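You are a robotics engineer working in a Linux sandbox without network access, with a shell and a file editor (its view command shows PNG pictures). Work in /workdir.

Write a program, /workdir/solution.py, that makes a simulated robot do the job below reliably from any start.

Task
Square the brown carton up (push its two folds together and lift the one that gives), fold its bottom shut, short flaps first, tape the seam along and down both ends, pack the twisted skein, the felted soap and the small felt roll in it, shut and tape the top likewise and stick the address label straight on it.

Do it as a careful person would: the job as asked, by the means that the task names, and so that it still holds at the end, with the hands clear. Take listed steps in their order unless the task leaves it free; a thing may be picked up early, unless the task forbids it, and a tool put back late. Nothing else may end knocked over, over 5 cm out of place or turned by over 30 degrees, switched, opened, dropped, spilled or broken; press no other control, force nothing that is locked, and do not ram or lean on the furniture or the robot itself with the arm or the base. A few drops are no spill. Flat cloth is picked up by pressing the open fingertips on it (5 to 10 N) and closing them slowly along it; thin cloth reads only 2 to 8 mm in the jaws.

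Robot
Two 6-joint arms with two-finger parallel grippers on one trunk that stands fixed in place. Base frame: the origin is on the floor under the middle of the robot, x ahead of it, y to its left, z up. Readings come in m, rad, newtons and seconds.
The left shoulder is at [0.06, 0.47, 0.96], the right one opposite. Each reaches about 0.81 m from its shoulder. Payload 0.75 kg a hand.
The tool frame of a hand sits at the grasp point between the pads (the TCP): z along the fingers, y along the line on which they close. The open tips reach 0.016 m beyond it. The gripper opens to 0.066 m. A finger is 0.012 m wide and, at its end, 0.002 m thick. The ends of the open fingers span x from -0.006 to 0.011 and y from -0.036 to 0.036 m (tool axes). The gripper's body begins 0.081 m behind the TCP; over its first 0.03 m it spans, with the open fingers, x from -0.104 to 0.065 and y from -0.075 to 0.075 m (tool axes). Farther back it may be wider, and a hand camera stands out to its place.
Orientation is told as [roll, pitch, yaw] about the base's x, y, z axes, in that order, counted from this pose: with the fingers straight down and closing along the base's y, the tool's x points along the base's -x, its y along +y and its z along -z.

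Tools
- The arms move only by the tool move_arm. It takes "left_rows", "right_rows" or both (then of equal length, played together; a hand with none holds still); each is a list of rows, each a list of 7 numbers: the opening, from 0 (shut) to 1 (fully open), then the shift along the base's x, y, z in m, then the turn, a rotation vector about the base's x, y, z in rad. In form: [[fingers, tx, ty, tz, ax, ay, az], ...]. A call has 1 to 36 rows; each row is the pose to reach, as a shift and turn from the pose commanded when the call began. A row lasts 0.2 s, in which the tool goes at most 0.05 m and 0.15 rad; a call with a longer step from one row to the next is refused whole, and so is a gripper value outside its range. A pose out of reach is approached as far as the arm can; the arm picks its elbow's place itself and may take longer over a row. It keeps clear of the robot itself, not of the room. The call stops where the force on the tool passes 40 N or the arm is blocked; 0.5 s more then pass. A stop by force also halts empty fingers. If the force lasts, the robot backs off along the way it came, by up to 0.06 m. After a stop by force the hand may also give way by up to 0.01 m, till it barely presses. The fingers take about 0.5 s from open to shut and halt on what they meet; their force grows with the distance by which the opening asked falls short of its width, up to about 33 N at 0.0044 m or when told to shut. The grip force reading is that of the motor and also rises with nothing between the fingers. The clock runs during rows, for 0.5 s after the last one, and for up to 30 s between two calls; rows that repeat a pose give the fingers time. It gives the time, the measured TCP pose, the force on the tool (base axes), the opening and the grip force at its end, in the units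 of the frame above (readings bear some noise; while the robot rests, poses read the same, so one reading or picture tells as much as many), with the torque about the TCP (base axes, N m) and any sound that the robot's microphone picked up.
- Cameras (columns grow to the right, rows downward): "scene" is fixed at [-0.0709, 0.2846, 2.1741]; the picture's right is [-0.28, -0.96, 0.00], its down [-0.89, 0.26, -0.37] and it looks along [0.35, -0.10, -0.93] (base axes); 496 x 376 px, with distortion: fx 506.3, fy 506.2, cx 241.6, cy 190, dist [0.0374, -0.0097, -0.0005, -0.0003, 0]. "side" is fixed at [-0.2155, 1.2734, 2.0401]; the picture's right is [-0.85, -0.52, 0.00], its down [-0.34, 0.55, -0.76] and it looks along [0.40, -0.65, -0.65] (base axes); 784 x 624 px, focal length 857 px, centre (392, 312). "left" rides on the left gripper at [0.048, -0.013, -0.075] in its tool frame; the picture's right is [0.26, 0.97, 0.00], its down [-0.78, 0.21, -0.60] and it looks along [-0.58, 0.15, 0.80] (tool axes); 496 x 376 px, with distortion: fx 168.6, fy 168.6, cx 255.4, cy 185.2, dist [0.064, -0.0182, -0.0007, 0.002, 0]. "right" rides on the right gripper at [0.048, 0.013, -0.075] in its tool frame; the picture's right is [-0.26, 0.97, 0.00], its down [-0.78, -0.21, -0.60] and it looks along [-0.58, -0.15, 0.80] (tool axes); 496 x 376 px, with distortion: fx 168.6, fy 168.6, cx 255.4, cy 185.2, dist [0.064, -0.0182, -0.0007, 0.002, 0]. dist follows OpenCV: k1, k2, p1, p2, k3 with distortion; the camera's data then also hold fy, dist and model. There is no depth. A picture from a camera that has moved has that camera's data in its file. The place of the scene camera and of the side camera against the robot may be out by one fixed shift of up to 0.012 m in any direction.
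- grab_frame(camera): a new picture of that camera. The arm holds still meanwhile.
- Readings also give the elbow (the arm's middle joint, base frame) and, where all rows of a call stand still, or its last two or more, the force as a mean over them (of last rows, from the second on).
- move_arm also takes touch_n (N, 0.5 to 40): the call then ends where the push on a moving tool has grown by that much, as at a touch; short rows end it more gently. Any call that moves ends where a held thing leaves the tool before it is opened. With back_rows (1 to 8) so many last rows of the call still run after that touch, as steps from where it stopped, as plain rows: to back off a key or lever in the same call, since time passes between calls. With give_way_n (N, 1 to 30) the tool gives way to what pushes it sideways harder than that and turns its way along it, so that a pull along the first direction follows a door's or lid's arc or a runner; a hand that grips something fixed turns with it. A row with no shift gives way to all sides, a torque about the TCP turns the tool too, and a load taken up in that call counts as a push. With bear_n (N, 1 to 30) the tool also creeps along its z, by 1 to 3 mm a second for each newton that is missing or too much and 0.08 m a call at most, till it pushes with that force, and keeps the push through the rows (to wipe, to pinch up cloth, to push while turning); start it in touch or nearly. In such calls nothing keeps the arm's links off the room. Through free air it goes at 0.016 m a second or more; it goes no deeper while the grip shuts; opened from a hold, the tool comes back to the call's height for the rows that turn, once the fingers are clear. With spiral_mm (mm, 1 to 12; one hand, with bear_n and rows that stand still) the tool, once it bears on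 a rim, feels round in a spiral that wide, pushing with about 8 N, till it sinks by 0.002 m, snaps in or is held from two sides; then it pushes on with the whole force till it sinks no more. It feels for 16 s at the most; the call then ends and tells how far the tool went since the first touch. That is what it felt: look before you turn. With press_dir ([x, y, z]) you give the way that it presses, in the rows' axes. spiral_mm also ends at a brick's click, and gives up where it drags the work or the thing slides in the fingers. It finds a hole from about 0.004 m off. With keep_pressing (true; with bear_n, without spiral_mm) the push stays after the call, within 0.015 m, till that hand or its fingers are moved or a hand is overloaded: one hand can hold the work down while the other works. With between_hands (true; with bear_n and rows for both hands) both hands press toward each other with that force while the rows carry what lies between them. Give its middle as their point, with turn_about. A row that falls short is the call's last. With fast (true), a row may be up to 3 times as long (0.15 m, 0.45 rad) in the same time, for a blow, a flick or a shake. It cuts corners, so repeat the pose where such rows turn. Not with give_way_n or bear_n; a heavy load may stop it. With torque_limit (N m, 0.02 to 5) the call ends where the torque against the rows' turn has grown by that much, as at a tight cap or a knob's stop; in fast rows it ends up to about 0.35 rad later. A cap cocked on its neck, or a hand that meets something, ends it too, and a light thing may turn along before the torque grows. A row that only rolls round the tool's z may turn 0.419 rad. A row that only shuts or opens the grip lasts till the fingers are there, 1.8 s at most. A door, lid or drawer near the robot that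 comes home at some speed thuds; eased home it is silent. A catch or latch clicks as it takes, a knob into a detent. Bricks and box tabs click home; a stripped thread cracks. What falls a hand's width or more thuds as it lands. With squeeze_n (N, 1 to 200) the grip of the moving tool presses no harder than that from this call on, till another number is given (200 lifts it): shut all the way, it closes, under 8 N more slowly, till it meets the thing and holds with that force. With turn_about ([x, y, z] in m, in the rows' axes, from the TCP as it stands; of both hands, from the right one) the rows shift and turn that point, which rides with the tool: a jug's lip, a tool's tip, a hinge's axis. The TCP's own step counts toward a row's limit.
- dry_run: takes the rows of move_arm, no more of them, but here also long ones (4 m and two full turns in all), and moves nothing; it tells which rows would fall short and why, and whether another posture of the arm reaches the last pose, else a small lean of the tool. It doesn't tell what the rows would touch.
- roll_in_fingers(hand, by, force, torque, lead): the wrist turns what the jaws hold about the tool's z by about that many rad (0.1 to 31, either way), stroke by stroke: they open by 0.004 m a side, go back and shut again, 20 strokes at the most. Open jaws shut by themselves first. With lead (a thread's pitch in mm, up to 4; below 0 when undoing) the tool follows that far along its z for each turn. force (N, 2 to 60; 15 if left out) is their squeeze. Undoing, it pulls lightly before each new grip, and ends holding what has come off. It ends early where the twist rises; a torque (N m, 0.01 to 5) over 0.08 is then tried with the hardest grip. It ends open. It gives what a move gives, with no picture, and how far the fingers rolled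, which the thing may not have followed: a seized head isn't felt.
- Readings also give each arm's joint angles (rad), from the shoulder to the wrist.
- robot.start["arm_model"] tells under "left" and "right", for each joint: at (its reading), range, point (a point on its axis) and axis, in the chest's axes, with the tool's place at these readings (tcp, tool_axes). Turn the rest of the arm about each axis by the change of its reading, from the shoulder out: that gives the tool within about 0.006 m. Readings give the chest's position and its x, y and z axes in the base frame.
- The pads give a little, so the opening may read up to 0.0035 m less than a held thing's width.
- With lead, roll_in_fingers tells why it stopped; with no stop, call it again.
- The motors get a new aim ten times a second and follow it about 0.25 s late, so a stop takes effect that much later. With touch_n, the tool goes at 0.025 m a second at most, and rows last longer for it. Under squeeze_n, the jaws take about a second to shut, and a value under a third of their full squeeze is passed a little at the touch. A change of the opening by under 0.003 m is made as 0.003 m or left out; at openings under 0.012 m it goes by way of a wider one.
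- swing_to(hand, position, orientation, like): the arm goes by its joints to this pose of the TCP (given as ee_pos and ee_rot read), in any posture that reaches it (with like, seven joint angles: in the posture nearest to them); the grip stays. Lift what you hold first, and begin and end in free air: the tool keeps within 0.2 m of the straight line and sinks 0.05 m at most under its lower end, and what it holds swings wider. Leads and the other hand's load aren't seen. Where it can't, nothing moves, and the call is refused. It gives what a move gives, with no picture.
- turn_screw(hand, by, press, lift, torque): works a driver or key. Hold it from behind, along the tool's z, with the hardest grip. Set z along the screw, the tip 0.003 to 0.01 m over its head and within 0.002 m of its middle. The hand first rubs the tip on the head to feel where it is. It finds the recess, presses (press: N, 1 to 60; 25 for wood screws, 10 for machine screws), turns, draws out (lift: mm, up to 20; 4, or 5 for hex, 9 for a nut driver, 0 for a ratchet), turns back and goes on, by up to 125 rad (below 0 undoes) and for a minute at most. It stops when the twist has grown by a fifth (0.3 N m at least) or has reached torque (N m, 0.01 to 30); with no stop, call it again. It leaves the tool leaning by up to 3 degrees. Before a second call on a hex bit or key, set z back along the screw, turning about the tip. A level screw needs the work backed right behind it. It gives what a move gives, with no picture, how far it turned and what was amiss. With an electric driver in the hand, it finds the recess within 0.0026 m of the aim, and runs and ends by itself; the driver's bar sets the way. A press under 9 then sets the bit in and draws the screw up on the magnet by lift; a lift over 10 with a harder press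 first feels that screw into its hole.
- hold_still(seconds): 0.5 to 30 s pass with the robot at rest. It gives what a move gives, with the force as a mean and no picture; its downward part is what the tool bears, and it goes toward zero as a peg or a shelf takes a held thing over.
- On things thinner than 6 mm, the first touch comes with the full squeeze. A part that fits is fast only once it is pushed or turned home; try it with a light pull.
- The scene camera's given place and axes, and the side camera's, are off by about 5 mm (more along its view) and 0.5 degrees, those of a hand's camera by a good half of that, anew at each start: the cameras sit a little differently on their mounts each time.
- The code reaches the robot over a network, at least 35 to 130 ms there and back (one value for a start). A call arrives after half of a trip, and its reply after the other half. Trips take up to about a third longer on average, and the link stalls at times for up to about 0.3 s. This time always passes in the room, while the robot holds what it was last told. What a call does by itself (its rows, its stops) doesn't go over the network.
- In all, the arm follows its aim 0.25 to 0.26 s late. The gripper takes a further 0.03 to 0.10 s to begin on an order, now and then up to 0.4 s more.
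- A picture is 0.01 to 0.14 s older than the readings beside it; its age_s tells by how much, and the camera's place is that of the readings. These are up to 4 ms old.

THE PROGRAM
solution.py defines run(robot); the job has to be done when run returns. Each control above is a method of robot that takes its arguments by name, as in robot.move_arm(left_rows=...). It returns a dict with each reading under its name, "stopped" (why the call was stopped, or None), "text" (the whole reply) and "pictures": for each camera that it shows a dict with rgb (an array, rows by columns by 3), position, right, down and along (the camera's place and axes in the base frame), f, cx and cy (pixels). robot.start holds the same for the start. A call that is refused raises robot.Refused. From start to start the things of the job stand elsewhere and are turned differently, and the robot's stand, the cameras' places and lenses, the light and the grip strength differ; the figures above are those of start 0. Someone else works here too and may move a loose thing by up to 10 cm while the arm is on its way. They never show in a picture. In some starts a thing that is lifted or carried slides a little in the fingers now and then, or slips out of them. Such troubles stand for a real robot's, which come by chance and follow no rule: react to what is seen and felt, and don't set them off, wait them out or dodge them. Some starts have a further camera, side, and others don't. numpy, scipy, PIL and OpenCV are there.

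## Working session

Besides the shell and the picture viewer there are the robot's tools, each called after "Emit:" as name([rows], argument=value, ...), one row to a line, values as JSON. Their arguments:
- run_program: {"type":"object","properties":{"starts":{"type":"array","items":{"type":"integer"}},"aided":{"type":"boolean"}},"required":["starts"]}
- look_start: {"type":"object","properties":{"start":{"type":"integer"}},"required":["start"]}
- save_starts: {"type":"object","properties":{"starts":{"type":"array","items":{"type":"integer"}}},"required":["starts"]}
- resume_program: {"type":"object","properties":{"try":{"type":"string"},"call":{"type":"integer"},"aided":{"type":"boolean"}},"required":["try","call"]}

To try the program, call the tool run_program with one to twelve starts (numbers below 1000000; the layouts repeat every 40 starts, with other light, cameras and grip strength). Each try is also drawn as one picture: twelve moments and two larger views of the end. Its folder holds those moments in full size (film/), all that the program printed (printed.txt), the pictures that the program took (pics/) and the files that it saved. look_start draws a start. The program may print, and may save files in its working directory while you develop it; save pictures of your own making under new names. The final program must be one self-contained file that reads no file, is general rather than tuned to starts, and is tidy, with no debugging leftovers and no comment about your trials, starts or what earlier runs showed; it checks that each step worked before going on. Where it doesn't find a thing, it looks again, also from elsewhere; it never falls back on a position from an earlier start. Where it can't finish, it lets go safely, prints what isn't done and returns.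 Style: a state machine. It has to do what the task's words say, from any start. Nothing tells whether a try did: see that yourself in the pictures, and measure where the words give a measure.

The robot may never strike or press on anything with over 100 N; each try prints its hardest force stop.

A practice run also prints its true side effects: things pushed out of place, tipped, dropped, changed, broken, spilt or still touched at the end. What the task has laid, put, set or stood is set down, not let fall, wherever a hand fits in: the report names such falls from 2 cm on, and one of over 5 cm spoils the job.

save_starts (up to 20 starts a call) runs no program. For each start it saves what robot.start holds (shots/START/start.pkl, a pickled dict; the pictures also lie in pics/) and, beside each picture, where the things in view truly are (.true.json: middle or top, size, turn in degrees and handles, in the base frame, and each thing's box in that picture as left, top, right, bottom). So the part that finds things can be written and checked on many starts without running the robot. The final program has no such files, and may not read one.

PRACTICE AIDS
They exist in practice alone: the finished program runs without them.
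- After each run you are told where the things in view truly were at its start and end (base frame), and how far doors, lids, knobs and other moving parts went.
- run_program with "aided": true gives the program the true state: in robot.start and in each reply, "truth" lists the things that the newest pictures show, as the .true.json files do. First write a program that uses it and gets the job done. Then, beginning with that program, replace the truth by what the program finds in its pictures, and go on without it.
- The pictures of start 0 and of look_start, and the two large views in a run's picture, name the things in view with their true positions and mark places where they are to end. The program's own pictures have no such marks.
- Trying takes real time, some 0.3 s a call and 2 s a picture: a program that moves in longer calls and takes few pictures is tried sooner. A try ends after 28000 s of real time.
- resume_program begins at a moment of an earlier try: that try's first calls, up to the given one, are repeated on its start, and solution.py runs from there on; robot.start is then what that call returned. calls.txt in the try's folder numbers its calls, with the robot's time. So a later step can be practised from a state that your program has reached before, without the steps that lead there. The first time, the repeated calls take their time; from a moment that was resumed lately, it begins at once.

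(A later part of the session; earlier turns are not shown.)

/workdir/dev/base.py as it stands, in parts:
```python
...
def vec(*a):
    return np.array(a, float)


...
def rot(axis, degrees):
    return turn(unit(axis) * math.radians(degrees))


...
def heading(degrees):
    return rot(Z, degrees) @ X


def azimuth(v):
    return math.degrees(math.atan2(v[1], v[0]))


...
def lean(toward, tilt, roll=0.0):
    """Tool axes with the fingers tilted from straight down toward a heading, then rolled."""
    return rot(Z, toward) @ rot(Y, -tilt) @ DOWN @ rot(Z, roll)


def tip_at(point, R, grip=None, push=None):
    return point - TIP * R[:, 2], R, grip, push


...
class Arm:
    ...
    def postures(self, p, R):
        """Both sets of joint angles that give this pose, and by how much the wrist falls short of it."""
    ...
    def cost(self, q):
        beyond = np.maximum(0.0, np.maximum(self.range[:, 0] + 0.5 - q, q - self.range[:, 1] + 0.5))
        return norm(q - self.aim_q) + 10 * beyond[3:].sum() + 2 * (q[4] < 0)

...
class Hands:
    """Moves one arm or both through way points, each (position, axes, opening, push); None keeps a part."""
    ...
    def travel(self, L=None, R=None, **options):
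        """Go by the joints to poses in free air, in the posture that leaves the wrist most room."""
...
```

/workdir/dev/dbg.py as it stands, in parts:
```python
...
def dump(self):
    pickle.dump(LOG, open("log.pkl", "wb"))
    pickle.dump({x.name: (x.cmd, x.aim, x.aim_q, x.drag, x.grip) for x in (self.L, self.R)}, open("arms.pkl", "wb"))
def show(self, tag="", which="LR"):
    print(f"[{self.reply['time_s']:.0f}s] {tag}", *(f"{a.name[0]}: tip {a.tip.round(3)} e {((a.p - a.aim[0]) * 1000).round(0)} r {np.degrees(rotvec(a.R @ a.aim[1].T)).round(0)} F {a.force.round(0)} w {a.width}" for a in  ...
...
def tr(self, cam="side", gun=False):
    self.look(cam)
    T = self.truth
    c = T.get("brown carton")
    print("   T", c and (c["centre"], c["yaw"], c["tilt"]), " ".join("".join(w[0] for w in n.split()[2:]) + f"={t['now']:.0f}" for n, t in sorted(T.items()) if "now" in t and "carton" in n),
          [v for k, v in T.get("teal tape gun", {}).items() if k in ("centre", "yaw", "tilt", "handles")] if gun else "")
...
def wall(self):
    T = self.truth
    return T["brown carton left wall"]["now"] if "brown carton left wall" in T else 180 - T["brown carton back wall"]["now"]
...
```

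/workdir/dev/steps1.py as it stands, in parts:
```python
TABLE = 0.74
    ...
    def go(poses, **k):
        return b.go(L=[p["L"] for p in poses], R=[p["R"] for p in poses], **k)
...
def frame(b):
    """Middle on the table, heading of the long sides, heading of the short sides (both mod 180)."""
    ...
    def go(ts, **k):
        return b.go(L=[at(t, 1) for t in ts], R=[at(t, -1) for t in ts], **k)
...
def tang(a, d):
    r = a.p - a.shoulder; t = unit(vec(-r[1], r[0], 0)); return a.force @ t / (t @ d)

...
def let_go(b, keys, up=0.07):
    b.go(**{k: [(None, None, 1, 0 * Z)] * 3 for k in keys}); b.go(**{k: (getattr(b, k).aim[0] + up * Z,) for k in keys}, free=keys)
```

Emit:
resume_program(try="036_start2", call=67, aided=true)

```text
start 2: the program ran to its end; ended at 121 s after 23 calls; force stops 0; side effects: order front bottom is still touched; picture: runs/037_start2/film.png
truly, at the start (base frame, m): brown carton middle [0.379, 0.138, 0.742], turned -82.0 degrees; twisted skein middle [0.294, 0.369, 0.758], turned -112.0 degrees; brown carton inside top [0.335, 0.132, 0.813], turned -82.0 degrees; felted soap middle [0.41, 0.369, 0.756], turned 144.0 degrees; small felt roll middle [0.496, 0.365, 0.759], turned -94.0 degrees; address label middle [0.541, -0.487, 0.815], turned -92.0 degrees; brown carton back bottom flap middle [0.312, -0.013, 0.751], turned to 0.0 degrees (shut 90.0, open 0.0); brown carton back wall middle [0.398, -0.001, 0.751], turned to 178.0 degrees (shut 90.0, open 0.0); leaflet middle [0.634, 0.27, 0.887], turned -90.0 degrees; brown carton left wall middle [0.374, 0.172, 0.748], turned to 2.0 degrees (shut 90.0, open 0.0); brown carton left top flap middle [0.456, 0.184, 0.748], turned to 0.0 degrees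 (shut 90.0, open 0.0); brown carton front bottom flap middle [0.293, 0.126, 0.742], turned to 0.0 degrees (shut 90.0, open 0.0); brown carton left bottom flap middle [0.292, 0.161, 0.748], turned to 0.0 degrees (shut 90.0, open 0.0); brown carton back top flap middle [0.483, 0.011, 0.751], turned to 0.0 degrees (shut 90.0, open 0.0); brown carton front top flap middle [0.464, 0.149, 0.742], turned to 0.0 degrees (shut 90.0, open 0.0); teal tape gun middle [0.481, -0.309, 0.769], turned -6.0 degrees
truly, at the end (base frame, m): brown carton middle [0.292, 0.025, 0.861], turned -84.0 degrees; twisted skein middle [0.294, 0.369, 0.758], turned -112.0 degrees; brown carton inside top [0.364, 0.032, 0.906], turned -84.0 degrees; felted soap middle [0.41, 0.369, 0.756], turned 144.0 degrees; small felt roll middle [0.496, 0.365, 0.759], turned -94.0 degrees; address label middle [0.541, -0.487, 0.815], turned -92.0 degrees; brown carton front bottom flap middle [0.293, 0.025, 0.948], turned to 0.7 degrees (shut 90.0, open 0.0); brown carton left bottom flap middle [0.355, 0.102, 0.92], turned to 70.0 degrees (shut 90.0, open 0.0); brown carton right bottom flap middle [0.373, -0.041, 0.912], turned to 84.4 degrees (shut 90.0, open 0.0); brown carton back bottom flap middle [0.437, 0.034, 0.948], turned to -1.4 degrees (shut 90.0, open 0.0); brown carton left wall middle [0.353, 0.136, 0.861], turned to 87.7 degrees (shut 90.0, open 0.0); brown carton right wall middle [0.375, -0.077, 0.861], turned to 87.7 degrees (shut 90.0, open 0.0); brown carton back wall middle [0.436, 0.034, 0.861], turned to 92.3 degrees (shut 90.0, open 0.0); brown carton front top flap middle [0.293, 0.025, 0.775], turned to 1.3 degrees (shut 90.0, open 0.0); brown carton left top flap middle [0.353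, 0.136, 0.779], turned to -0.0 degrees (shut 90.0, open 0.0); brown carton back top flap middle [0.436, 0.034, 0.775], turned to 0.2 degrees (shut 90.0, open 0.0)
truly, parts that move: brown carton back bottom flap turns from 90 (shut) to 0 (open) degrees: 0 at the start, -1.4 to 0 on the way, -1.4 at the end; brown carton back wall turns from 90 (shut) to 0 (open) degrees: 178 at the start, 87.3 to 178 on the way, 92.3 at the end; brown carton left wall turns from 90 (shut) to 0 (open) degrees: 2 at the start, 2 to 92.7 on the way, 87.7 at the end; brown carton left top flap turns from 90 (shut) to 0 (open) degrees: 0 at the start, 0 to 0 on the way, -0 at the end; brown carton front bottom flap turns from 90 (shut) to 0 (open) degrees: 0 at the start, -15.4 to 1.3 on the way, 0.7 at the end; brown carton left bottom flap turns from 90 (shut) to 0 (open) degrees: 0 at the start, 0 to 120.6 on the way, 70 at the end; brown carton back top flap turns from 90 (shut) to 0 (open) degrees: 0 at the start, -1 to 1.9 on the way, 0.2 at the end; brown carton front top flap turns from 90 (shut) to 0 (open) degrees: 0 at the start, 0 to 3.1 on the way, 1.3 at the end
[0.3439 0.1267 0.74  ] -85.0 2.099999999999997
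   q [ 1.    0.08  1.5  -0.02  1.57  2.65] [ 0.79  0.15  1.5  -0.12  1.35  0.78]
[0.3639 0.0295 0.74  ] -84.0 3.4999999999999996
   T ([0.292, 0.025, 0.862], -84.0, 90) bbf=-1 btf=0 bw=92 fbf=1 ftf=1 lbf=70 ltf=-0 lw=88 rbf=1 rw=88 
[102s] fold r: tip [ 0.407 -0.094  0.955] e [ 3. -4.  4.] r [-0. -0. -0.] F [ -7. -10.  -0.] w 0.0656
   T ([0.295, 0.026, 0.861], -83.0, 90) bbf=-1 bw=87 fbf=1 ftf=0 lbf=70 ltf=-0 lw=93 rbf=18 rtf=-0 rw=93 
[104s] fold r: tip [ 0.406 -0.066  0.918] e [ 3.  1. 11.] r [ 1. -1. -1.] F [2. 3. 9.] w 0.066
   T ([0.295, 0.026, 0.861], -83.0, 90) bbf=-1 btf=1 bw=88 fbf=1 ftf=0 lbf=70 lw=92 rbf=78 rtf=-0 rw=92 
[105s] fold r: tip [ 0.406 -0.067  0.892] e [ 3. -0.  9.] r [ 1. -1. -1.] F [0. 1. 7.] w 0.0659
   T ([0.295, 0.026, 0.861], -83.0, 90) bbf=-1 btf=0 bw=87 fbf=1 ftf=0 lbf=70 lw=93 rbf=117 rtf=-0 rw=93 
  STOP stopped in row 4 (right hand): the held thing left the tool; the commanded pose is now the measured one
[108s] crease r: tip [ 0.402 -0.073  0.887] e [0. 0. 0.] r [0. 0. 0.] F [2. 4. 3.] w 0.0143
   T ([0.292, 0.025, 0.861], -84.0, 90) bbf=-1 btf=0 bw=90 fbf=1 ftf=1 lbf=70 lw=90 rbf=152 rtf=-0 rw=90 
   T ([0.292, 0.025, 0.861], -84.0, 90) bbf=-1 btf=0 bw=92 fbf=1 ftf=1 lbf=70 ltf=-0 lw=88 rbf=84 rw=88 
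   T ([0.292, 0.025, 0.861], -84.0, 90) bbf=-1 btf=0 bw=92 fbf=1 ftf=1 lbf=70 ltf=-0 lw=88 rbf=84 rw=88
```

```bash
cd /workdir/dev; tail -4 ../runs/037_start2/calls.txt; ls ../runs | tail -3; cat > e20.py <<'EOF'
def push_long(b, key, w, n, stops, r=0.055, tilt=55, grip=0.5):
    R = lean(azimuth(n), tilt)
    def at(th):
        t = math.radians(th); off = 0.005
        return tip_at(w + (r * math.sin(t) - off * math.cos(t)) * n + (r * math.cos(t) + off * math.sin(t)) * Z, R, grip)
    b.travel(**{key: (at(0)[0] - 0.05 * n + 0.05 * Z, R, grip)}); b.joints()
    b.go(**{key: (at(0)[0] - 0.03 * n, R)}, free=key)
    last = 0
    for end in stops:
        b.go(**{key: [at(t) for t in list(range(last, end, 10)) + [end]]}, step=0.012); last = end; b.show(f"{end} {tang(getattr(b, key), n):.1f}"); b.tr()
def run(robot):
    b = Hands(robot); b.L.grip = 0
    c, ya, yb = frame(b); print(c, ya, yb)
    p, R = b.L.aim; goal = vec(0.38, 0, TABLE); angle = -190 - ya
    b.go(R=(b.R.p - 0.12 * Y,), free="R")
    b.go(L=[(c + (goal - c) * k + rot(Z, angle * k) @ (p - c) + np.interp(k, [0, 0.2, 0.8, 1], [0.01, 0.02, 0.02, 0]) * Z, rot(Z, angle * k) @ R) for k in np.linspace(0, 1, 11)], step=0.02); b.joints()
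    b.go(L=(None, None, None, -5 * Z))
    c, ya, yb = frame(b); print(c, ya, yb); b.tr()
    n = heading(ya - 90)
    push_long(b, "R", c - 0.07 * n + 0.171 * Z, n, (10, 20, 30, 45, 60))
    b.dump()
EOF
cat base.py dbg.py gunlib.py steps1.py e20.py > ../solution.py
```

```text
87 110.3 s move_arm
88 110.4 s grab_frame
89 121.0 s hold_still
90 121.1 s grab_frame
035_start2
036_start2
037_start2
```

Emit:
resume_program(try="037_start2", call=88, aided=true)

```text
start 2: the program ran to its end; ended at 130 s after 18 calls; force stops 0; side effects: order back bottom is still touched; order front bottom is still touched; picture: runs/038_start2/film.png
truly, at the start (base frame, m): brown carton middle [0.379, 0.138, 0.742], turned -82.0 degrees; twisted skein middle [0.294, 0.369, 0.758], turned -112.0 degrees; brown carton inside top [0.335, 0.132, 0.813], turned -82.0 degrees; felted soap middle [0.41, 0.369, 0.756], turned 144.0 degrees; small felt roll middle [0.496, 0.365, 0.759], turned -94.0 degrees; address label middle [0.541, -0.487, 0.815], turned -92.0 degrees; brown carton back bottom flap middle [0.312, -0.013, 0.751], turned to 0.0 degrees (shut 90.0, open 0.0); brown carton back wall middle [0.398, -0.001, 0.751], turned to 178.0 degrees (shut 90.0, open 0.0); leaflet middle [0.634, 0.27, 0.887], turned -90.0 degrees; brown carton left wall middle [0.374, 0.172, 0.748], turned to 2.0 degrees (shut 90.0, open 0.0); brown carton left top flap middle [0.456, 0.184, 0.748], turned to 0.0 degrees (shut 90.0, open 0.0); brown carton front bottom flap middle [0.293, 0.126, 0.742], turned to 0.0 degrees (shut 90.0, open 0.0); brown carton left bottom flap middle [0.292, 0.161, 0.748], turned to 0.0 degrees (shut 90.0, open 0.0); brown carton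 back top flap middle [0.483, 0.011, 0.751], turned to 0.0 degrees (shut 90.0, open 0.0); brown carton front top flap middle [0.464, 0.149, 0.742], turned to 0.0 degrees (shut 90.0, open 0.0); teal tape gun middle [0.481, -0.309, 0.769], turned -6.0 degrees
truly, at the end (base frame, m): brown carton middle [0.407, 0.106, 0.866], turned 166.0 degrees; twisted skein middle [0.294, 0.369, 0.758], turned -112.0 degrees; brown carton inside top [0.394, 0.037, 0.913], turned 166.0 degrees; felted soap middle [0.41, 0.369, 0.756], turned 144.0 degrees; small felt roll middle [0.496, 0.365, 0.759], turned -94.0 degrees; address label middle [0.541, -0.487, 0.815], turned -92.0 degrees; brown carton back bottom flap middle [0.38, -0.025, 0.955], turned to 12.0 degrees (shut 90.0, open 0.0); brown carton front bottom flap middle [0.414, 0.104, 0.952], turned to 4.8 degrees (shut 90.0, open 0.0); brown carton back wall middle [0.371, -0.033, 0.87], turned to 91.4 degrees (shut 90.0, open 0.0); brown carton left bottom flap middle [0.465, 0.021, 0.921], turned to 70.1 degrees (shut 90.0, open 0.0); brown carton right bottom flap middle [0.324, 0.053, 0.925], turned to 84.4 degrees (shut 90.0, open 0.0); brown carton left wall middle [0.492, 0.012, 0.859], turned to 88.7 degrees (shut 90.0, open 0.0); brown carton right wall middle [0.285, 0.062, 0.878], turned to 88.7 degrees (shut 90.0, open 0.0); brown carton back top flap middle [0.363, -0.032, 0.784], turned to 1.2 degrees (shut 90.0, open 0.0); brown carton front top flap middle [0.397, 0.095, 0.782], turned to 17.9 degrees (shut 90.0, open 0.0); brown carton left top flap middle [0.484, 0.012, 0.777], turned to 0.3 degrees (shut 90.0, open 0.0)
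truly, parts that move: brown carton back bottom flap turns from 90 (shut) to 0 (open) degrees: 0 at the start, -1.4 to 13.5 on the way, 12 at the end; brown carton back wall turns from 90 (shut) to 0 (open) degrees: 178 at the start, 87.3 to 178 on the way, 91.4 at the end; brown carton left wall turns from 90 (shut) to 0 (open) degrees: 2 at the start, 2 to 92.7 on the way, 88.7 at the end; brown carton left top flap turns from 90 (shut) to 0 (open) degrees: 0 at the start, 0 to 0.3 on the way, 0.3 at the end; brown carton front bottom flap turns from 90 (shut) to 0 (open) degrees: 0 at the start, -2.5 to 4.8 on the way, 4.8 at the end; brown carton left bottom flap turns from 90 (shut) to 0 (open) degrees: 0 at the start, 0 to 70.2 on the way, 70.1 at the end; brown carton back top flap turns from 90 (shut) to 0 (open) degrees: 0 at the start, -0.1 to 1.3 on the way, 1.2 at the end; brown carton front top flap turns from 90 (shut) to 0 (open) degrees: 0 at the start, -0.6 to 17.9 on the way, 17.9 at the end
[0.3638 0.0297 0.74  ] -84.0 3.699999999999999
   q [ 0.84  0.7   0.8  -0.    1.62  0.65] [ 0.73  0.17  1.46 -0.1   1.34  0.68]
[0.3741 0.0068 0.74  ] 170.0 -102.8
   T ([0.39, 0.077, 0.865], 170.0, 90) bbf=-1 btf=1 bw=93 fbf=-0 ftf=-0 lbf=70 ltf=-0 lw=87 rbf=84 rw=87 
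   q [ 0.84  0.71  0.79 -0.    1.63  0.65] [ 0.6  -0.05  2.05  1.11  0.7  -1.53]
[125s] 10 -1.1 l: tip [0.424 0.069 0.954] e [1. 2. 2.] r [0. 0. 0.] F [-9. 11.  9.] w 0.0023 r: tip [ 0.369 -0.064  0.963] e [ 6. -6. -3.] r [-0.  0. -1.] F [-5. -8.  2.] w 0.033
   T ([0.39, 0.079, 0.865], 170.0, 90) bbf=6 btf=1 bw=92 fbf=1 ftf=-1 lbf=70 ltf=-0 lw=88 rbf=85 rw=88 
[126s] 20 -3.9 l: tip [0.426 0.072 0.954] e [3. 5. 2.] r [ 0.  0. -0.] F [-3.  5. 14.] w 0.0024 r: tip [ 0.374 -0.057  0.962] e [ 9. -9. -2.] r [-0.  0. -2.] F [ -6. -10.   2.] w 0.033
   T ([0.392, 0.082, 0.865], 169.0, 88) bbf=10 btf=1 bw=92 fbf=2 ftf=-1 lbf=70 ltf=-0 lw=88 rbf=85 rw=88 
[127s] 30 -4.6 l: tip [0.43  0.075 0.954] e [7. 8. 3.] r [ 0.  0. -0.] F [ 2.  2. 16.] w 0.0025 r: tip [ 0.38  -0.052  0.96 ] e [ 14. -12.  -1.] r [-0.  0. -2.] F [ -7. -13.   3.] w 0.033
   T ([0.395, 0.086, 0.865], 168.0, 89) bbf=13 btf=1 bw=92 fbf=3 ftf=3 lbf=70 ltf=-0 lw=88 rbf=85 rw=88 
[128s] 45 -9.6 l: tip [0.438 0.083 0.955] e [15. 16.  3.] r [ 1. -0.  0.] F [ 2.  6. 17.] w 0.0027 r: tip [ 0.388 -0.045  0.952] e [ 19. -17.  -1.] r [-0.  0. -3.] F [ -7. -17.   5.] w 0.033
   T ([0.401, 0.097, 0.867], 167.0, 89) bbf=14 btf=1 bw=92 fbf=3 ftf=11 lbf=70 ltf=-0 lw=88 rbf=85 rw=88 
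[130s] 60 -13.9 l: tip [0.445 0.092 0.953] e [22. 25.  2.] r [ 1. -0.  1.] F [ 2. 10. 14.] w 0.0032 r: tip [ 0.393 -0.038  0.94 ] e [ 22. -20.  -3.] r [-0.  1. -4.] F [ -7. -19.   4.] w 0.033
   T ([0.407, 0.106, 0.866], 166.0, 88) bbf=12 btf=1 bw=91 fbf=5 ftf=18 lbf=70 ltf=0 lw=89 rbf=84 rw=89
```

```bash
cd /workdir/dev; cat >> steps1.py <<'EOF'

def recrease(b, key, w, n, side, depth=0.026):
    R = lean(azimuth(side), 10)
    def at(x, z, grip=1):
        return tip_at(w + 0.028 * side + (x - 0.036) * n + z * Z, R, grip)
    b.travel(**{key: at(0.042, 0.10)})
    b.go(**{key: at(0.042, 0.04)}, free=key)
    b.go(**{key: at(0.042, -depth)}, step=0.012); b.show("fold", key); b.tr()
    for _ in range(3):
        if not b.go(**{key: [at(0.036, -depth, 0)] * 5}):
            break
    b.show("crease", key); b.tr()

def push_long(b, key, w, n, stops, r=0.055, tilt=55, grip=0.5):
    R = lean(azimuth(n), tilt)
    def at(th):
        t = math.radians(th); off = 0.005
        return tip_at(w + (r * math.sin(t) - off * math.cos(t)) * n + (r * math.cos(t) + off * math.sin(t)) * Z, R, grip)
    b.travel(**{key: (at(0)[0] - 0.05 * n + 0.05 * Z, R, grip)}); b.joints()
    b.go(**{key: (at(0)[0] - 0.03 * n, R)}, free=key)
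    last = 0
    for end in stops:
        b.go(**{key: [at(t) for t in list(range(last, end, 10)) + [end]]}, step=0.012); last = end; b.show(f"{end} {tang(getattr(b, key), n):.1f}", key); b.tr()
EOF
cat > e21.py <<'EOF'
def run(robot):
    b = Hands(robot); b.L.grip = 0
    c, ya, yb = frame(b); print(c, ya, yb)
    recrease(b, "R", c + 0.105 * heading(ya) + 0.167 * Z, heading(yb + 90), heading(yb))
    let_go(b, "L", 0.06)
    c, ya, yb = frame(b)
    recrease(b, "L", c - 0.105 * heading(ya) + 0.167 * Z, heading(yb - 90), heading(yb))
    let_go(b, "LR", 0.12); b.tr()
    b.go(R=(b.R.p - 0.12 * Y,), free="R")
    c, ya, yb = frame(b); print(c, ya, yb)
    p = c - 0.072 * heading(yb) + 0.225 * Z; R = lean(ya + 180, 0)
    b.travel(L=(p + 0.08 * Z, R, 1)); b.joints(); b.go(L=(p, R), step=0.015); b.go(L=[(None, None, 0)] * 4)
    goal = vec(0.38, 0, TABLE); angle = -190 - ya
    b.go(L=[(c + (goal - c) * k + rot(Z, angle * k) @ (p - c) + np.interp(k, [0, 0.2, 0.8, 1], [0.01, 0.02, 0.02, 0]) * Z, rot(Z, angle * k) @ R) for k in np.linspace(0, 1, 11)], step=0.02); b.joints()
    b.go(L=(None, None, None, -5 * Z))
    c, ya, yb = frame(b); print(c, ya, yb); b.tr()
    n = heading(ya - 90)
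    push_long(b, "R", c - 0.07 * n + 0.171 * Z, n, (20, 45, 70, 90))
    b.dump()
EOF
cat base.py dbg.py gunlib.py steps1.py e21.py > ../solution.py
```

```text
(no output)
```

Emit:
resume_program(try="037_start2", call=88, aided=true)

```text
start 2: the program ran to its end; ended at 157 s after 38 calls; force stops 0; side effects: order back bottom is still touched; order front bottom is still touched; picture: runs/039_start2/film.png
truly, at the start (base frame, m): brown carton middle [0.379, 0.138, 0.742], turned -82.0 degrees; twisted skein middle [0.294, 0.369, 0.758], turned -112.0 degrees; brown carton inside top [0.335, 0.132, 0.813], turned -82.0 degrees; felted soap middle [0.41, 0.369, 0.756], turned 144.0 degrees; small felt roll middle [0.496, 0.365, 0.759], turned -94.0 degrees; address label middle [0.541, -0.487, 0.815], turned -92.0 degrees; brown carton back bottom flap middle [0.312, -0.013, 0.751], turned to 0.0 degrees (shut 90.0, open 0.0); brown carton back wall middle [0.398, -0.001, 0.751], turned to 178.0 degrees (shut 90.0, open 0.0); leaflet middle [0.634, 0.27, 0.887], turned -90.0 degrees; brown carton left wall middle [0.374, 0.172, 0.748], turned to 2.0 degrees (shut 90.0, open 0.0); brown carton left top flap middle [0.456, 0.184, 0.748], turned to 0.0 degrees (shut 90.0, open 0.0); brown carton front bottom flap middle [0.293, 0.126, 0.742], turned to 0.0 degrees (shut 90.0, open 0.0); brown carton left bottom flap middle [0.292, 0.161, 0.748], turned to 0.0 degrees (shut 90.0, open 0.0); brown carton back top flap middle [0.483, 0.011, 0.751], turned to 0.0 degrees (shut 90.0, open 0.0); brown carton front top flap middle [0.464, 0.149, 0.742], turned to 0.0 degrees (shut 90.0, open 0.0); teal tape gun middle [0.481, -0.309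, 0.769], turned -6.0 degrees
truly, at the end (base frame, m): brown carton middle [0.394, 0.085, 0.862], turned 171.0 degrees; twisted skein middle [0.294, 0.369, 0.758], turned -112.0 degrees; brown carton inside top [0.382, 0.013, 0.906], turned 171.0 degrees; felted soap middle [0.41, 0.369, 0.756], turned 144.0 degrees; small felt roll middle [0.496, 0.365, 0.759], turned -94.0 degrees; address label middle [0.541, -0.487, 0.815], turned -92.0 degrees; brown carton front bottom flap middle [0.393, 0.083, 0.948], turned to 1.2 degrees (shut 90.0, open 0.0); brown carton back bottom flap middle [0.373, -0.022, 0.911], turned to 90.6 degrees (shut 90.0, open 0.0); brown carton right bottom flap middle [0.309, 0.025, 0.899], turned to 104.5 degrees (shut 90.0, open 0.0); brown carton back wall middle [0.367, -0.057, 0.861], turned to 91.4 degrees (shut 90.0, open 0.0); brown carton left bottom flap middle [0.451, 0.003, 0.906], turned to 93.0 degrees (shut 90.0, open 0.0); brown carton right wall middle [0.275, 0.031, 0.861], turned to 88.6 degrees (shut 90.0, open 0.0); brown carton back top flap middle [0.368, -0.05, 0.775], turned to 9.7 degrees (shut 90.0, open 0.0); brown carton right top flap middle [0.275, 0.032, 0.779], turned to 0.0 degrees (shut 90.0, open 0.0); brown carton front top flap middle [0.394, 0.084, 0.775], turned to 1.5 degrees (shut 90.0, open 0.0); brown carton left top flap middle [0.486, -0.003, 0.779], turned to -0.0 degrees (shut 90.0, open 0.0)
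truly, parts that move: brown carton back bottom flap turns from 90 (shut) to 0 (open) degrees: 0 at the start, -1.4 to 90.6 on the way, 90.6 at the end; brown carton back wall turns from 90 (shut) to 0 (open) degrees: 178 at the start, 87.9 to 178 on the way, 91.4 at the end; brown carton left wall turns from 90 (shut) to 0 (open) degrees: 2 at the start, 2 to 92.1 on the way, 88.6 at the end; brown carton left top flap turns from 90 (shut) to 0 (open) degrees: 0 at the start, 0 to 0 on the way, -0 at the end; brown carton front bottom flap turns from 90 (shut) to 0 (open) degrees: 0 at the start, -0.7 to 4.1 on the way, 1.2 at the end; brown carton left bottom flap turns from 90 (shut) to 0 (open) degrees: 0 at the start, 0 to 172 on the way, 93 at the end; brown carton back top flap turns from 90 (shut) to 0 (open) degrees: 0 at the start, 0 to 9.7 on the way, 9.7 at the end; brown carton front top flap turns from 90 (shut) to 0 (open) degrees: 0 at the start, 0 to 3.2 on the way, 1.5 at the end
[0.3638 0.0297 0.74  ] -84.0 3.699999999999999
[114s] fold r: tip [ 0.403 -0.066  0.883] e [1. 1. 2.] r [ 0. -0. -0.] F [1. 0. 4.] w 0.066
   T ([0.292, 0.025, 0.861], -84.0, 90) bbf=-1 btf=0 bw=92 fbf=1 ftf=1 lbf=70 lw=88 rbf=120 rtf=-0 rw=88 
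[116s] crease r: tip [ 0.406 -0.072  0.88 ] e [ 3.  1. -1.] r [-0. -0. -0.] F [ 7. 10.  2.] w 0.0062
   T ([0.292, 0.025, 0.861], -84.0, 90) bbf=-1 btf=0 bw=88 fbf=1 ftf=0 lbf=70 lw=92 rbf=172 rtf=0 rw=92 
[125s] fold l: tip [0.383 0.136 0.885] e [ 2. -1.  4.] r [-0. -0.  0.] F [ 1. -2.  6.] w 0.0657
   T ([0.292, 0.025, 0.861], -84.0, 90) bbf=-1 btf=0 bw=88 fbf=0 lbf=124 ltf=-0 lw=92 rbf=172 rtf=0 rw=92 
[127s] crease l: tip [0.381 0.141 0.881] e [ 1. -2.  0.] r [-0. -0. -0.] F [ 3. -3. -0.] w 0.006
   T ([0.291, 0.026, 0.861], -84.0, 90) bbf=-1 btf=1 bw=88 fbf=0 lbf=172 ltf=-0 lw=92 rbf=172 rtf=0 rw=92 
   T ([0.289, 0.028, 0.861], -83.0, 90) bbf=-1 btf=1 bw=89 fbf=0 lbf=93 ltf=-0 lw=91 rbf=105 rtf=0 rw=91 
[0.3603 0.0379 0.74  ] -83.0 7.900000000000007
   q [ 1.09  0.54  0.83 -0.    1.77  2.78] [ 0.72  0.18  1.51 -0.11  1.3   0.68]
   q [0.87 0.6  1.   0.   1.54 0.7 ] [ 0.72  0.18  1.51 -0.11  1.3   0.68]
[0.3694 0.0065 0.74  ] 171.0 -101.8
   T ([0.384, 0.077, 0.866], 171.0, 90) bbf=-1 bw=93 fbf=-0 ftf=1 lbf=93 ltf=-0 lw=87 rbf=104 rtf=0 rw=87 
   q [0.87 0.61 0.99 0.   1.55 0.7 ] [ 0.6  -0.06  2.04  1.1   0.73 -1.53]
[152s] 20 -3.5 r: tip [ 0.369 -0.057  0.963] e [ 8. -8. -1.] r [-0. -0. -1.] F [ -6. -10.   2.] w 0.033
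   T ([0.387, 0.081, 0.866], 171.0, 88) bbf=10 btf=1 bw=93 fbf=3 ftf=0 lbf=93 ltf=-0 lw=87 rbf=104 rw=87 
[154s] 45 -6.8 r: tip [ 0.377 -0.038  0.954] e [ 13. -10.   1.] r [ 0. -0. -2.] F [ -6. -13.   4.] w 0.033
   T ([0.402, 0.095, 0.864], 170.0, 90) bbf=21 btf=1 bw=93 fbf=4 ftf=3 lbf=93 lw=87 rbf=104 rtf=0 rw=87 
[155s] 70 -5.8 r: tip [ 0.378 -0.02   0.942] e [11. -7.  8.] r [ 1. -0. -2.] F [ -6. -12.   8.] w 0.0331
   T ([0.405, 0.097, 0.862], 168.0, 90) bbf=51 btf=2 bw=93 fbf=4 ftf=2 lbf=93 lw=87 rbf=104 rtf=0 rw=87 
[157s] 90 0.8 r: tip [ 0.367 -0.006  0.925] e [-0.  3.  9.] r [ 1.  0. -0.] F [-0. -0.  8.] w 0.0329
   T ([0.394, 0.085, 0.862], 171.0, 90) bbf=91 btf=10 bw=91 fbf=1 ftf=2 lbf=93 lw=89 rbf=104 rtf=0 rw=89
```

```bash
cd /workdir/dev; tail -2 ../runs/039_start2/calls.txt; cat > e22.py <<'EOF'
def run(robot):
    b = Hands(robot); b.L.grip = 0; b.R.grip = 0.5
    b.go(R=(b.R.p - 0.003 * Z, None, None, -15 * Z)); b.show("press"); b.tr()
    let_go(b, "L", 0.06)
    c, ya, yb = frame(b); print(c, ya, yb); b.tr()
    n = heading(ya + 90)
    push_long(b, "L", c - 0.07 * n + 0.171 * Z, n, (20, 45, 70, 90))
    b.go(L=(b.L.p + 0.09 * Z - 0.03 * n,), R=(b.R.p + 0.09 * Z + 0.03 * n, None, None, 0 * Z), free="LR"); b.tr()
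    b.go(R=(b.R.p - 0.12 * Y,), free="R")
    c, ya, yb = frame(b); print(c, ya, yb); a = heading(ya + 180)
    R = lean(azimuth(a), 40)
    def at(z, grip, f=0):
        return tip_at(c - 0.06 * a + (0.175 + z) * Z, R, grip, -f * Z)
    b.travel(L=at(0.09, 1)); b.joints(); b.go(L=at(0.05, 1), free="L")
    for z, g, f in ((0.025, 1, 3), (0.01, 1, 8), (0, 1, 15), (0, 0.6, 15), (0, 0.6, 20)):
        b.go(L=at(z, g, f), step=0.008); b.show((z, g, f), "L"); b.tr()
    b.dump()
EOF
cat base.py dbg.py gunlib.py steps1.py e22.py > ../solution.py
```

```text
125 156.7 s move_arm
126 156.8 s grab_frame
```

Emit:
resume_program(try="039_start2", call=125, aided=true)

```text
start 2: the program ran to its end; ended at 190 s after 32 calls; force stops 0; side effects: order front bottom is still touched; picture: runs/040_start2/film.png
truly, at the start (base frame, m): brown carton middle [0.379, 0.138, 0.742], turned -82.0 degrees; twisted skein middle [0.294, 0.369, 0.758], turned -112.0 degrees; brown carton inside top [0.335, 0.132, 0.813], turned -82.0 degrees; felted soap middle [0.41, 0.369, 0.756], turned 144.0 degrees; small felt roll middle [0.496, 0.365, 0.759], turned -94.0 degrees; address label middle [0.541, -0.487, 0.815], turned -92.0 degrees; brown carton back bottom flap middle [0.312, -0.013, 0.751], turned to 0.0 degrees (shut 90.0, open 0.0); brown carton back wall middle [0.398, -0.001, 0.751], turned to 178.0 degrees (shut 90.0, open 0.0); leaflet middle [0.634, 0.27, 0.887], turned -90.0 degrees; brown carton left wall middle [0.374, 0.172, 0.748], turned to 2.0 degrees (shut 90.0, open 0.0); brown carton left top flap middle [0.456, 0.184, 0.748], turned to 0.0 degrees (shut 90.0, open 0.0); brown carton front bottom flap middle [0.293, 0.126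, 0.742], turned to 0.0 degrees (shut 90.0, open 0.0); brown carton left bottom flap middle [0.292, 0.161, 0.748], turned to 0.0 degrees (shut 90.0, open 0.0); brown carton back top flap middle [0.483, 0.011, 0.751], turned to 0.0 degrees (shut 90.0, open 0.0); brown carton front top flap middle [0.464, 0.149, 0.742], turned to 0.0 degrees (shut 90.0, open 0.0); teal tape gun middle [0.481, -0.309, 0.769], turned -6.0 degrees
truly, at the end (base frame, m): brown carton middle [0.359, -0.007, 0.861], turned -176.0 degrees; twisted skein middle [0.294, 0.369, 0.758], turned -112.0 degrees; felted soap middle [0.41, 0.369, 0.756], turned 144.0 degrees; small felt roll middle [0.496, 0.365, 0.759], turned -94.0 degrees; address label middle [0.541, -0.487, 0.815], turned -92.0 degrees; brown carton front bottom flap middle [0.359, -0.009, 0.948], turned to 3.2 degrees (shut 90.0, open 0.0); brown carton back bottom flap middle [0.36, -0.122, 0.933], turned to 54.1 degrees (shut 90.0, open 0.0); brown carton right bottom flap middle [0.288, -0.085, 0.899], turned to 104.3 degrees (shut 90.0, open 0.0); brown carton right wall middle [0.254, -0.086, 0.861], turned to 87.2 degrees (shut 90.0, open 0.0); brown carton back wall middle [0.362, -0.15, 0.861], turned to 92.8 degrees (shut 90.0, open 0.0); brown carton left bottom flap middle [0.432, -0.072, 0.906], turned to 93.0 degrees (shut 90.0, open 0.0); brown carton front top flap middle [0.359, -0.006, 0.775], turned to -0.2 degrees (shut 90.0, open 0.0); brown carton right top flap middle [0.255, -0.085, 0.779], turned to 1.4 degrees (shut 90.0, open 0.0); brown carton back top flap middle [0.362, -0.145, 0.775], turned to 7.7 degrees (shut 90.0, open 0.0); brown carton left top flap middle [0.467, -0.071, 0.779], turned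 to 0.0 degrees (shut 90.0, open 0.0); teal tape gun middle [0.481, -0.309, 0.769], turned -6.0 degrees
truly, parts that move: brown carton back bottom flap turns from 90 (shut) to 0 (open) degrees: 0 at the start, -1.4 to 92.8 on the way, 54.1 at the end; brown carton back wall turns from 90 (shut) to 0 (open) degrees: 178 at the start, 87.9 to 178 on the way, 92.8 at the end; brown carton left wall turns from 90 (shut) to 0 (open) degrees: 2 at the start, 2 to 92.1 on the way, 87.2 at the end; brown carton left top flap turns from 90 (shut) to 0 (open) degrees: 0 at the start, 0 to 0 on the way, 0 at the end; brown carton front bottom flap turns from 90 (shut) to 0 (open) degrees: 0 at the start, -0.7 to 11.8 on the way, 3.2 at the end; brown carton left bottom flap turns from 90 (shut) to 0 (open) degrees: 0 at the start, 0 to 172 on the way, 93 at the end; brown carton back top flap turns from 90 (shut) to 0 (open) degrees: 0 at the start, 0 to 19.4 on the way, 7.7 at the end; brown carton front top flap turns from 90 (shut) to 0 (open) degrees: 0 at the start, -6.8 to 3.2 on the way, -0.2 at the end
] r [ 1.  1. -1.] F [ 0.  0. 28.] w 0.0329
   T ([0.393, 0.083, 0.861], 171.0, 90) bbf=91 btf=11 bw=91 fbf=1 ftf=1 lbf=99 lw=89 rbf=108 rtf=0 rw=89 
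[0.3801 0.0122 0.74  ] 171.0 -100.40000000000002
   T ([0.393, 0.083, 0.861], 171.0, 90) bbf=91 btf=11 bw=91 fbf=0 ftf=1 lbf=100 lw=89 rbf=109 rtf=0 rw=89 
   q [ 0.42  0.2   1.72  1.02  1.17 -1.72] [ 0.8   0.35  1.86  1.49  0.5  -1.81]
[169s] 20 1.4 l: tip [0.389 0.07  0.962] e [ 0.  3. -2.] r [ 0. -0.  0.] F [-6.  5.  0.] w 0.033
   T ([0.391, 0.071, 0.861], 171.0, 91) bbf=92 btf=19 bw=91 fbf=1 ftf=-7 lbf=103 lw=89 rbf=114 rtf=0 rw=89 
[170s] 45 -4.8 l: tip [0.398 0.059 0.952] e [13. 12. -2.] r [ 0. -0.  2.] F [-4. 11.  2.] w 0.033
   T ([0.391, 0.07, 0.861], 171.0, 92) bbf=92 btf=19 bw=91 fbf=12 ftf=-2 lbf=106 lw=89 rbf=119 rtf=0 rw=89 
[172s] 70 -6.8 l: tip [0.401 0.047 0.934] e [17. 15. -1.] r [ 0. -1.  2.] F [-2. 11.  3.] w 0.0329
   T ([0.395, 0.053, 0.861], 167.0, 92) bbf=92 btf=19 bw=91 fbf=10 ftf=-2 lbf=114 lw=89 rbf=128 rtf=1 rw=89 
[173s] 90 -13.4 l: tip [0.408 0.05  0.914] e [24. 23. -2.] r [ 0. -1.  3.] F [ 3. 12.  5.] w 0.0327
   T ([0.395, 0.052, 0.861], 166.0, 92) bbf=93 btf=19 bw=91 fbf=7 ftf=-2 lbf=118 lw=89 rbf=132 rtf=2 rw=89 
   T ([0.394, 0.031, 0.861], 166.0, 90) bbf=54 btf=8 bw=93 fbf=2 ftf=-1 lbf=93 lw=87 rbf=105 rtf=2 rw=87 
[ 0.3735 -0.038   0.74  ] 166.0 -106.6
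   q [ 1.32  0.42  1.27 -0.66  1.17  1.25] [ 0.46 -0.04  2.17  1.23  0.79 -1.77]
[185s] (0.025, 1, 3) l: tip [ 0.314 -0.024  0.936] e [-2. -0. -4.] r [ 1.  0. -0.] F [ 0. -2.  3.] w 0.066
   T ([0.359, -0.007, 0.861], -176.0, 90) bbf=54 btf=8 bw=93 fbf=2 ftf=-0 lbf=93 lw=87 rbf=104 rtf=1 rw=87 
[186s] (0.01, 1, 8) l: tip [ 0.313 -0.02   0.912] e [ -2.   3. -13.] r [ 1.  1. -0.] F [-0.  0.  2.] w 0.066
   T ([0.359, -0.007, 0.861], -176.0, 90) bbf=54 btf=8 bw=93 fbf=2 ftf=-0 lbf=93 lw=87 rbf=104 rtf=1 rw=87 
[187s] (0, 1, 15) l: tip [ 0.314 -0.023  0.908] e [-1.  1. -7.] r [1. 0. 0.] F [-0. -4. 17.] w 0.066
   T ([0.359, -0.007, 0.861], -176.0, 90) bbf=54 btf=8 bw=93 fbf=3 ftf=-0 lbf=93 lw=87 rbf=104 rtf=1 rw=87 
[188s] (0, 0.6, 15) l: tip [ 0.314 -0.023  0.908] e [-1.  0. -7.] r [0. 0. 0.] F [-1. -3. 17.] w 0.04
   T ([0.359, -0.007, 0.861], -176.0, 90) bbf=54 btf=8 bw=93 fbf=3 ftf=-0 lbf=93 lw=87 rbf=104 rtf=1 rw=87 
[190s] (0, 0.6, 20) l: tip [ 0.314 -0.023  0.908] e [-1.  0. -7.] r [0. 0. 0.] F [-0. -3. 22.] w 0.04
   T ([0.359, -0.007, 0.861], -176.0, 90) bbf=54 btf=8 bw=93 fbf=3 ftf=-0 lbf=93 lw=87 rbf=104 rtf=1 rw=87
```

```bash
cd /workdir/dev; cat >> steps1.py <<'EOF'

def vee(b, key, w, n, stops, r=0.045, tilt=45, press=12, start=0):
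    """Push a long flap in with the upper finger; the lower one ends at the wall."""
    arm = getattr(b, key)
    R = min((lean(azimuth(n), tilt, s) for s in (90, -90)), key=lambda R: arm.cost(min(arm.postures(w, R)[0], key=arm.cost)))
    up = R[:, 1] * np.sign(R[2, 1])
    def at(th, f=0, r=r):
        t = math.radians(th); off = 0.004
        return tip_at(w + (r * math.sin(t) - off * math.cos(t)) * n + (r * math.cos(t) + off * math.sin(t)) * Z - 0.034 * up, R, 1, -f * Z)
    def arc(th):
        return at(th, np.interp(th, [45, 90], [0, press]), np.interp(th, [45, 90], [0.056, r]))
    b.travel(**{key: (arc(start)[0] - 0.05 * n + 0.05 * Z, R, 1)}); b.joints()
    b.go(**{key: (arc(start)[0] - 0.03 * n, R)}, free=key)
    last = start
    for end in stops:
        b.go(**{key: [arc(t) for t in list(range(last, end, 10)) + [end]]}, step=0.012); last = end; b.show(f"{end} {tang(arm, n):.1f}", key); b.tr()
EOF
cat > e23.py <<'EOF'
def run(robot):
    b = Hands(robot); b.L.grip = 0; b.R.grip = 0.5
    b.go(R=(b.R.p + 0.06 * Z - 0.07 * Y,), free="R")
    c, ya, yb = frame(b); print(c, ya, yb); b.tr()
    n = heading(ya - 90)
    vee(b, "R", c - 0.07 * n + 0.171 * Z, n, (90,), start=40)
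    let_go(b, "L", 0.06)
    c, ya, yb = frame(b); print(c, ya, yb); b.tr()
    n = heading(ya + 90)
    vee(b, "L", c - 0.07 * n + 0.171 * Z, n, (20, 45, 70, 90))
    a = heading(ya + 180)
    for d in (0.02, -0.02, 0):
        b.go(L=(b.L.aim[0] + 0 * a, None, None, -12 * Z + 300 * d * a), step=0.005); b.show(f"{d} {tang(b.L, a):.1f} {tang(b.R, a):.1f}"); b.tr()
    b.dump()
EOF
cat base.py dbg.py gunlib.py steps1.py e23.py > ../solution.py
```

```text
(no output)
```

Emit:
resume_program(try="039_start2", call=125, aided=true)

```text
start 2: the program ran to its end; ended at 184 s after 27 calls; force stops 0; side effects: order back is still touched; order back bottom is still touched; order front bottom is still touched; picture: runs/041_start2/film.png
truly, at the start (base frame, m): brown carton middle [0.379, 0.138, 0.742], turned -82.0 degrees; twisted skein middle [0.294, 0.369, 0.758], turned -112.0 degrees; brown carton inside top [0.335, 0.132, 0.813], turned -82.0 degrees; felted soap middle [0.41, 0.369, 0.756], turned 144.0 degrees; small felt roll middle [0.496, 0.365, 0.759], turned -94.0 degrees; address label middle [0.541, -0.487, 0.815], turned -92.0 degrees; brown carton back bottom flap middle [0.312, -0.013, 0.751], turned to 0.0 degrees (shut 90.0, open 0.0); brown carton back wall middle [0.398, -0.001, 0.751], turned to 178.0 degrees (shut 90.0, open 0.0); leaflet middle [0.634, 0.27, 0.887], turned -90.0 degrees; brown carton left wall middle [0.374, 0.172, 0.748], turned to 2.0 degrees (shut 90.0, open 0.0); brown carton left top flap middle [0.456, 0.184, 0.748], turned to 0.0 degrees (shut 90.0, open 0.0); brown carton front bottom flap middle [0.293, 0.126, 0.742], turned to 0.0 degrees (shut 90.0, open 0.0); brown carton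 left bottom flap middle [0.292, 0.161, 0.748], turned to 0.0 degrees (shut 90.0, open 0.0); brown carton back top flap middle [0.483, 0.011, 0.751], turned to 0.0 degrees (shut 90.0, open 0.0); brown carton front top flap middle [0.464, 0.149, 0.742], turned to 0.0 degrees (shut 90.0, open 0.0); teal tape gun middle [0.481, -0.309, 0.769], turned -6.0 degrees
truly, at the end (base frame, m): brown carton middle [0.391, 0.081, 0.861], turned 171.0 degrees; twisted skein middle [0.294, 0.369, 0.758], turned -112.0 degrees; brown carton inside top [0.381, 0.01, 0.906], turned 171.0 degrees; felted soap middle [0.41, 0.369, 0.756], turned 144.0 degrees; small felt roll middle [0.496, 0.365, 0.759], turned -94.0 degrees; address label middle [0.541, -0.487, 0.815], turned -92.0 degrees; brown carton back bottom flap middle [0.371, -0.025, 0.912], turned to 90.9 degrees (shut 90.0, open 0.0); brown carton front bottom flap middle [0.386, 0.046, 0.912], turned to 90.6 degrees (shut 90.0, open 0.0); brown carton back wall middle [0.366, -0.06, 0.861], turned to 91.8 degrees (shut 90.0, open 0.0); brown carton right bottom flap middle [0.307, 0.021, 0.899], turned to 104.5 degrees (shut 90.0, open 0.0); brown carton left bottom flap middle [0.449, 0.001, 0.904], turned to 96.0 degrees (shut 90.0, open 0.0); brown carton right wall middle [0.273, 0.027, 0.861], turned to 88.2 degrees (shut 90.0, open 0.0); brown carton front top flap middle [0.391, 0.08, 0.775], turned to 1.6 degrees (shut 90.0, open 0.0); brown carton back top flap middle [0.365, -0.061, 0.775], turned to -1.3 degrees (shut 90.0, open 0.0); brown carton right top flap middle [0.273, 0.027, 0.779], turned to 0.0 degrees (shut 90.0, open 0.0); brown carton left top flap middle [0.484, -0.006, 0.779], turned to -0.0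 degrees (shut 90.0, open 0.0)
truly, parts that move: brown carton back bottom flap turns from 90 (shut) to 0 (open) degrees: 0 at the start, 0 to 90.9 on the way, 90.9 at the end; brown carton back wall turns from 90 (shut) to 0 (open) degrees: 178 at the start, 90.9 to 178 on the way, 91.8 at the end; brown carton left wall turns from 90 (shut) to 0 (open) degrees: 2 at the start, 2 to 2 on the way, 2 at the end; brown carton left top flap turns from 90 (shut) to 0 (open) degrees: 0 at the start, 0 to 0 on the way, -0 at the end; brown carton front bottom flap turns from 90 (shut) to 0 (open) degrees: 0 at the start, 0 to 90.6 on the way, 90.6 at the end; brown carton left bottom flap turns from 90 (shut) to 0 (open) degrees: 0 at the start, 0 to 96 on the way, 96 at the end; brown carton back top flap turns from 90 (shut) to 0 (open) degrees: 0 at the start, -1.3 to 9.1 on the way, -1.3 at the end; brown carton front top flap turns from 90 (shut) to 0 (open) degrees: 0 at the start, 0 to 1.7 on the way, 1.6 at the end
[0.3769 0.0069 0.74  ] 172.0 -98.9
   T ([0.388, 0.078, 0.862], 172.0, 90) bbf=44 btf=2 bw=91 fbf=0 ftf=1 lbf=93 ltf=-0 rbf=104 rtf=0 rw=89 
   q [0.87 0.61 0.99 0.   1.55 0.7 ] [0.65 0.08 1.93 0.87 0.73 0.23]
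[167s] 90 -3.2 r: tip [ 0.372 -0.043  0.893] e [ 2. -1.  2.] r [ 1.  1. -1.] F [ 0. -3. 18.] w 0.0661
   T ([0.391, 0.081, 0.862], 171.0, 90) bbf=91 btf=-1 bw=92 fbf=1 ftf=1 lbf=96 ltf=-0 rbf=104 rtf=0 rw=88 
[0.3776 0.0103 0.74  ] 171.0 -100.8
   T ([0.391, 0.081, 0.861], 171.0, 90) bbf=91 btf=-1 bw=92 fbf=0 ftf=2 lbf=96 ltf=-0 rbf=104 rtf=0 rw=88 
   q [ 0.43  0.2   1.71  0.84  1.15 -0.06] [0.76 0.35 1.86 1.08 0.52 0.06]
[175s] 20 -2.9 l: tip [0.396 0.095 0.941] e [6. 7. 0.] r [ 0. -0.  1.] F [-5.  9. -1.] w 0.0656
   T ([0.391, 0.081, 0.861], 171.0, 90) bbf=91 btf=-1 bw=92 fbf=11 ftf=2 lbf=96 ltf=-0 rbf=104 rtf=0 rw=88 
[176s] 45 -4.1 l: tip [0.4   0.078 0.931] e [13. 11.  2.] r [-0. -0.  2.] F [-4.  9.  3.] w 0.0655
   T ([0.391, 0.081, 0.861], 171.0, 90) bbf=91 btf=-1 bw=92 fbf=30 ftf=2 lbf=96 ltf=-0 rbf=104 rtf=0 rw=88 
[178s] 70 -3.6 l: tip [0.393 0.062 0.908] e [7. 4. 0.] r [-0.  0.  2.] F [ 5. -1.  9.] w 0.066
   T ([0.391, 0.081, 0.861], 171.0, 90) bbf=91 btf=-1 bw=92 fbf=61 ftf=2 lbf=96 ltf=-0 rbf=104 rtf=0 rw=88 
[180s] 90 -2.4 l: tip [0.388 0.062 0.886] e [ 2.  4. -5.] r [0. 1. 1.] F [ 3. -1. 12.] w 0.066
   T ([0.391, 0.081, 0.861], 171.0, 90) bbf=91 btf=-1 bw=92 fbf=91 ftf=2 lbf=96 ltf=-0 rbf=104 rtf=0 rw=88 
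[181s] 0.02 -2.5 1.1 l: tip [0.388 0.062 0.885] e [ 3.  4. -5.] r [0. 0. 1.] F [-3.  1. 10.] w 0.066 r: tip [ 0.372 -0.042  0.892] e [ 2. -1.  1.] r [ 0.  1. -1.] F [ 1. -1. 17.] w 0.0661
   T ([0.391, 0.081, 0.861], 171.0, 90) bbf=91 btf=-1 bw=92 fbf=91 ftf=2 lbf=96 ltf=-0 rbf=104 rtf=0 rw=88 
[183s] -0.02 9.9 0.9 l: tip [0.388 0.062 0.885] e [ 2.  3. -6.] r [0. 1. 1.] F [ 9. -1. 15.] w 0.066 r: tip [ 0.372 -0.042  0.892] e [ 2. -1.  1.] r [ 0.  1. -1.] F [-1. -2. 21.] w 0.0661
   T ([0.391, 0.081, 0.861], 171.0, 90) bbf=91 btf=-1 bw=92 fbf=91 ftf=2 lbf=96 ltf=-0 rbf=104 rtf=0 rw=88 
[184s] 0 2.6 0.7 l: tip [0.388 0.062 0.885] e [ 2.  4. -6.] r [0. 1. 1.] F [ 3. -1. 12.] w 0.066 r: tip [ 0.372 -0.042  0.892] e [ 2. -1.  1.] r [ 0.  1. -1.] F [ 0. -1. 20.] w 0.0661
   T ([0.391, 0.081, 0.861], 171.0, 90) bbf=91 btf=-1 bw=92 fbf=91 ftf=2 lbf=96 ltf=-0 rbf=104 rtf=0 rw=88
```

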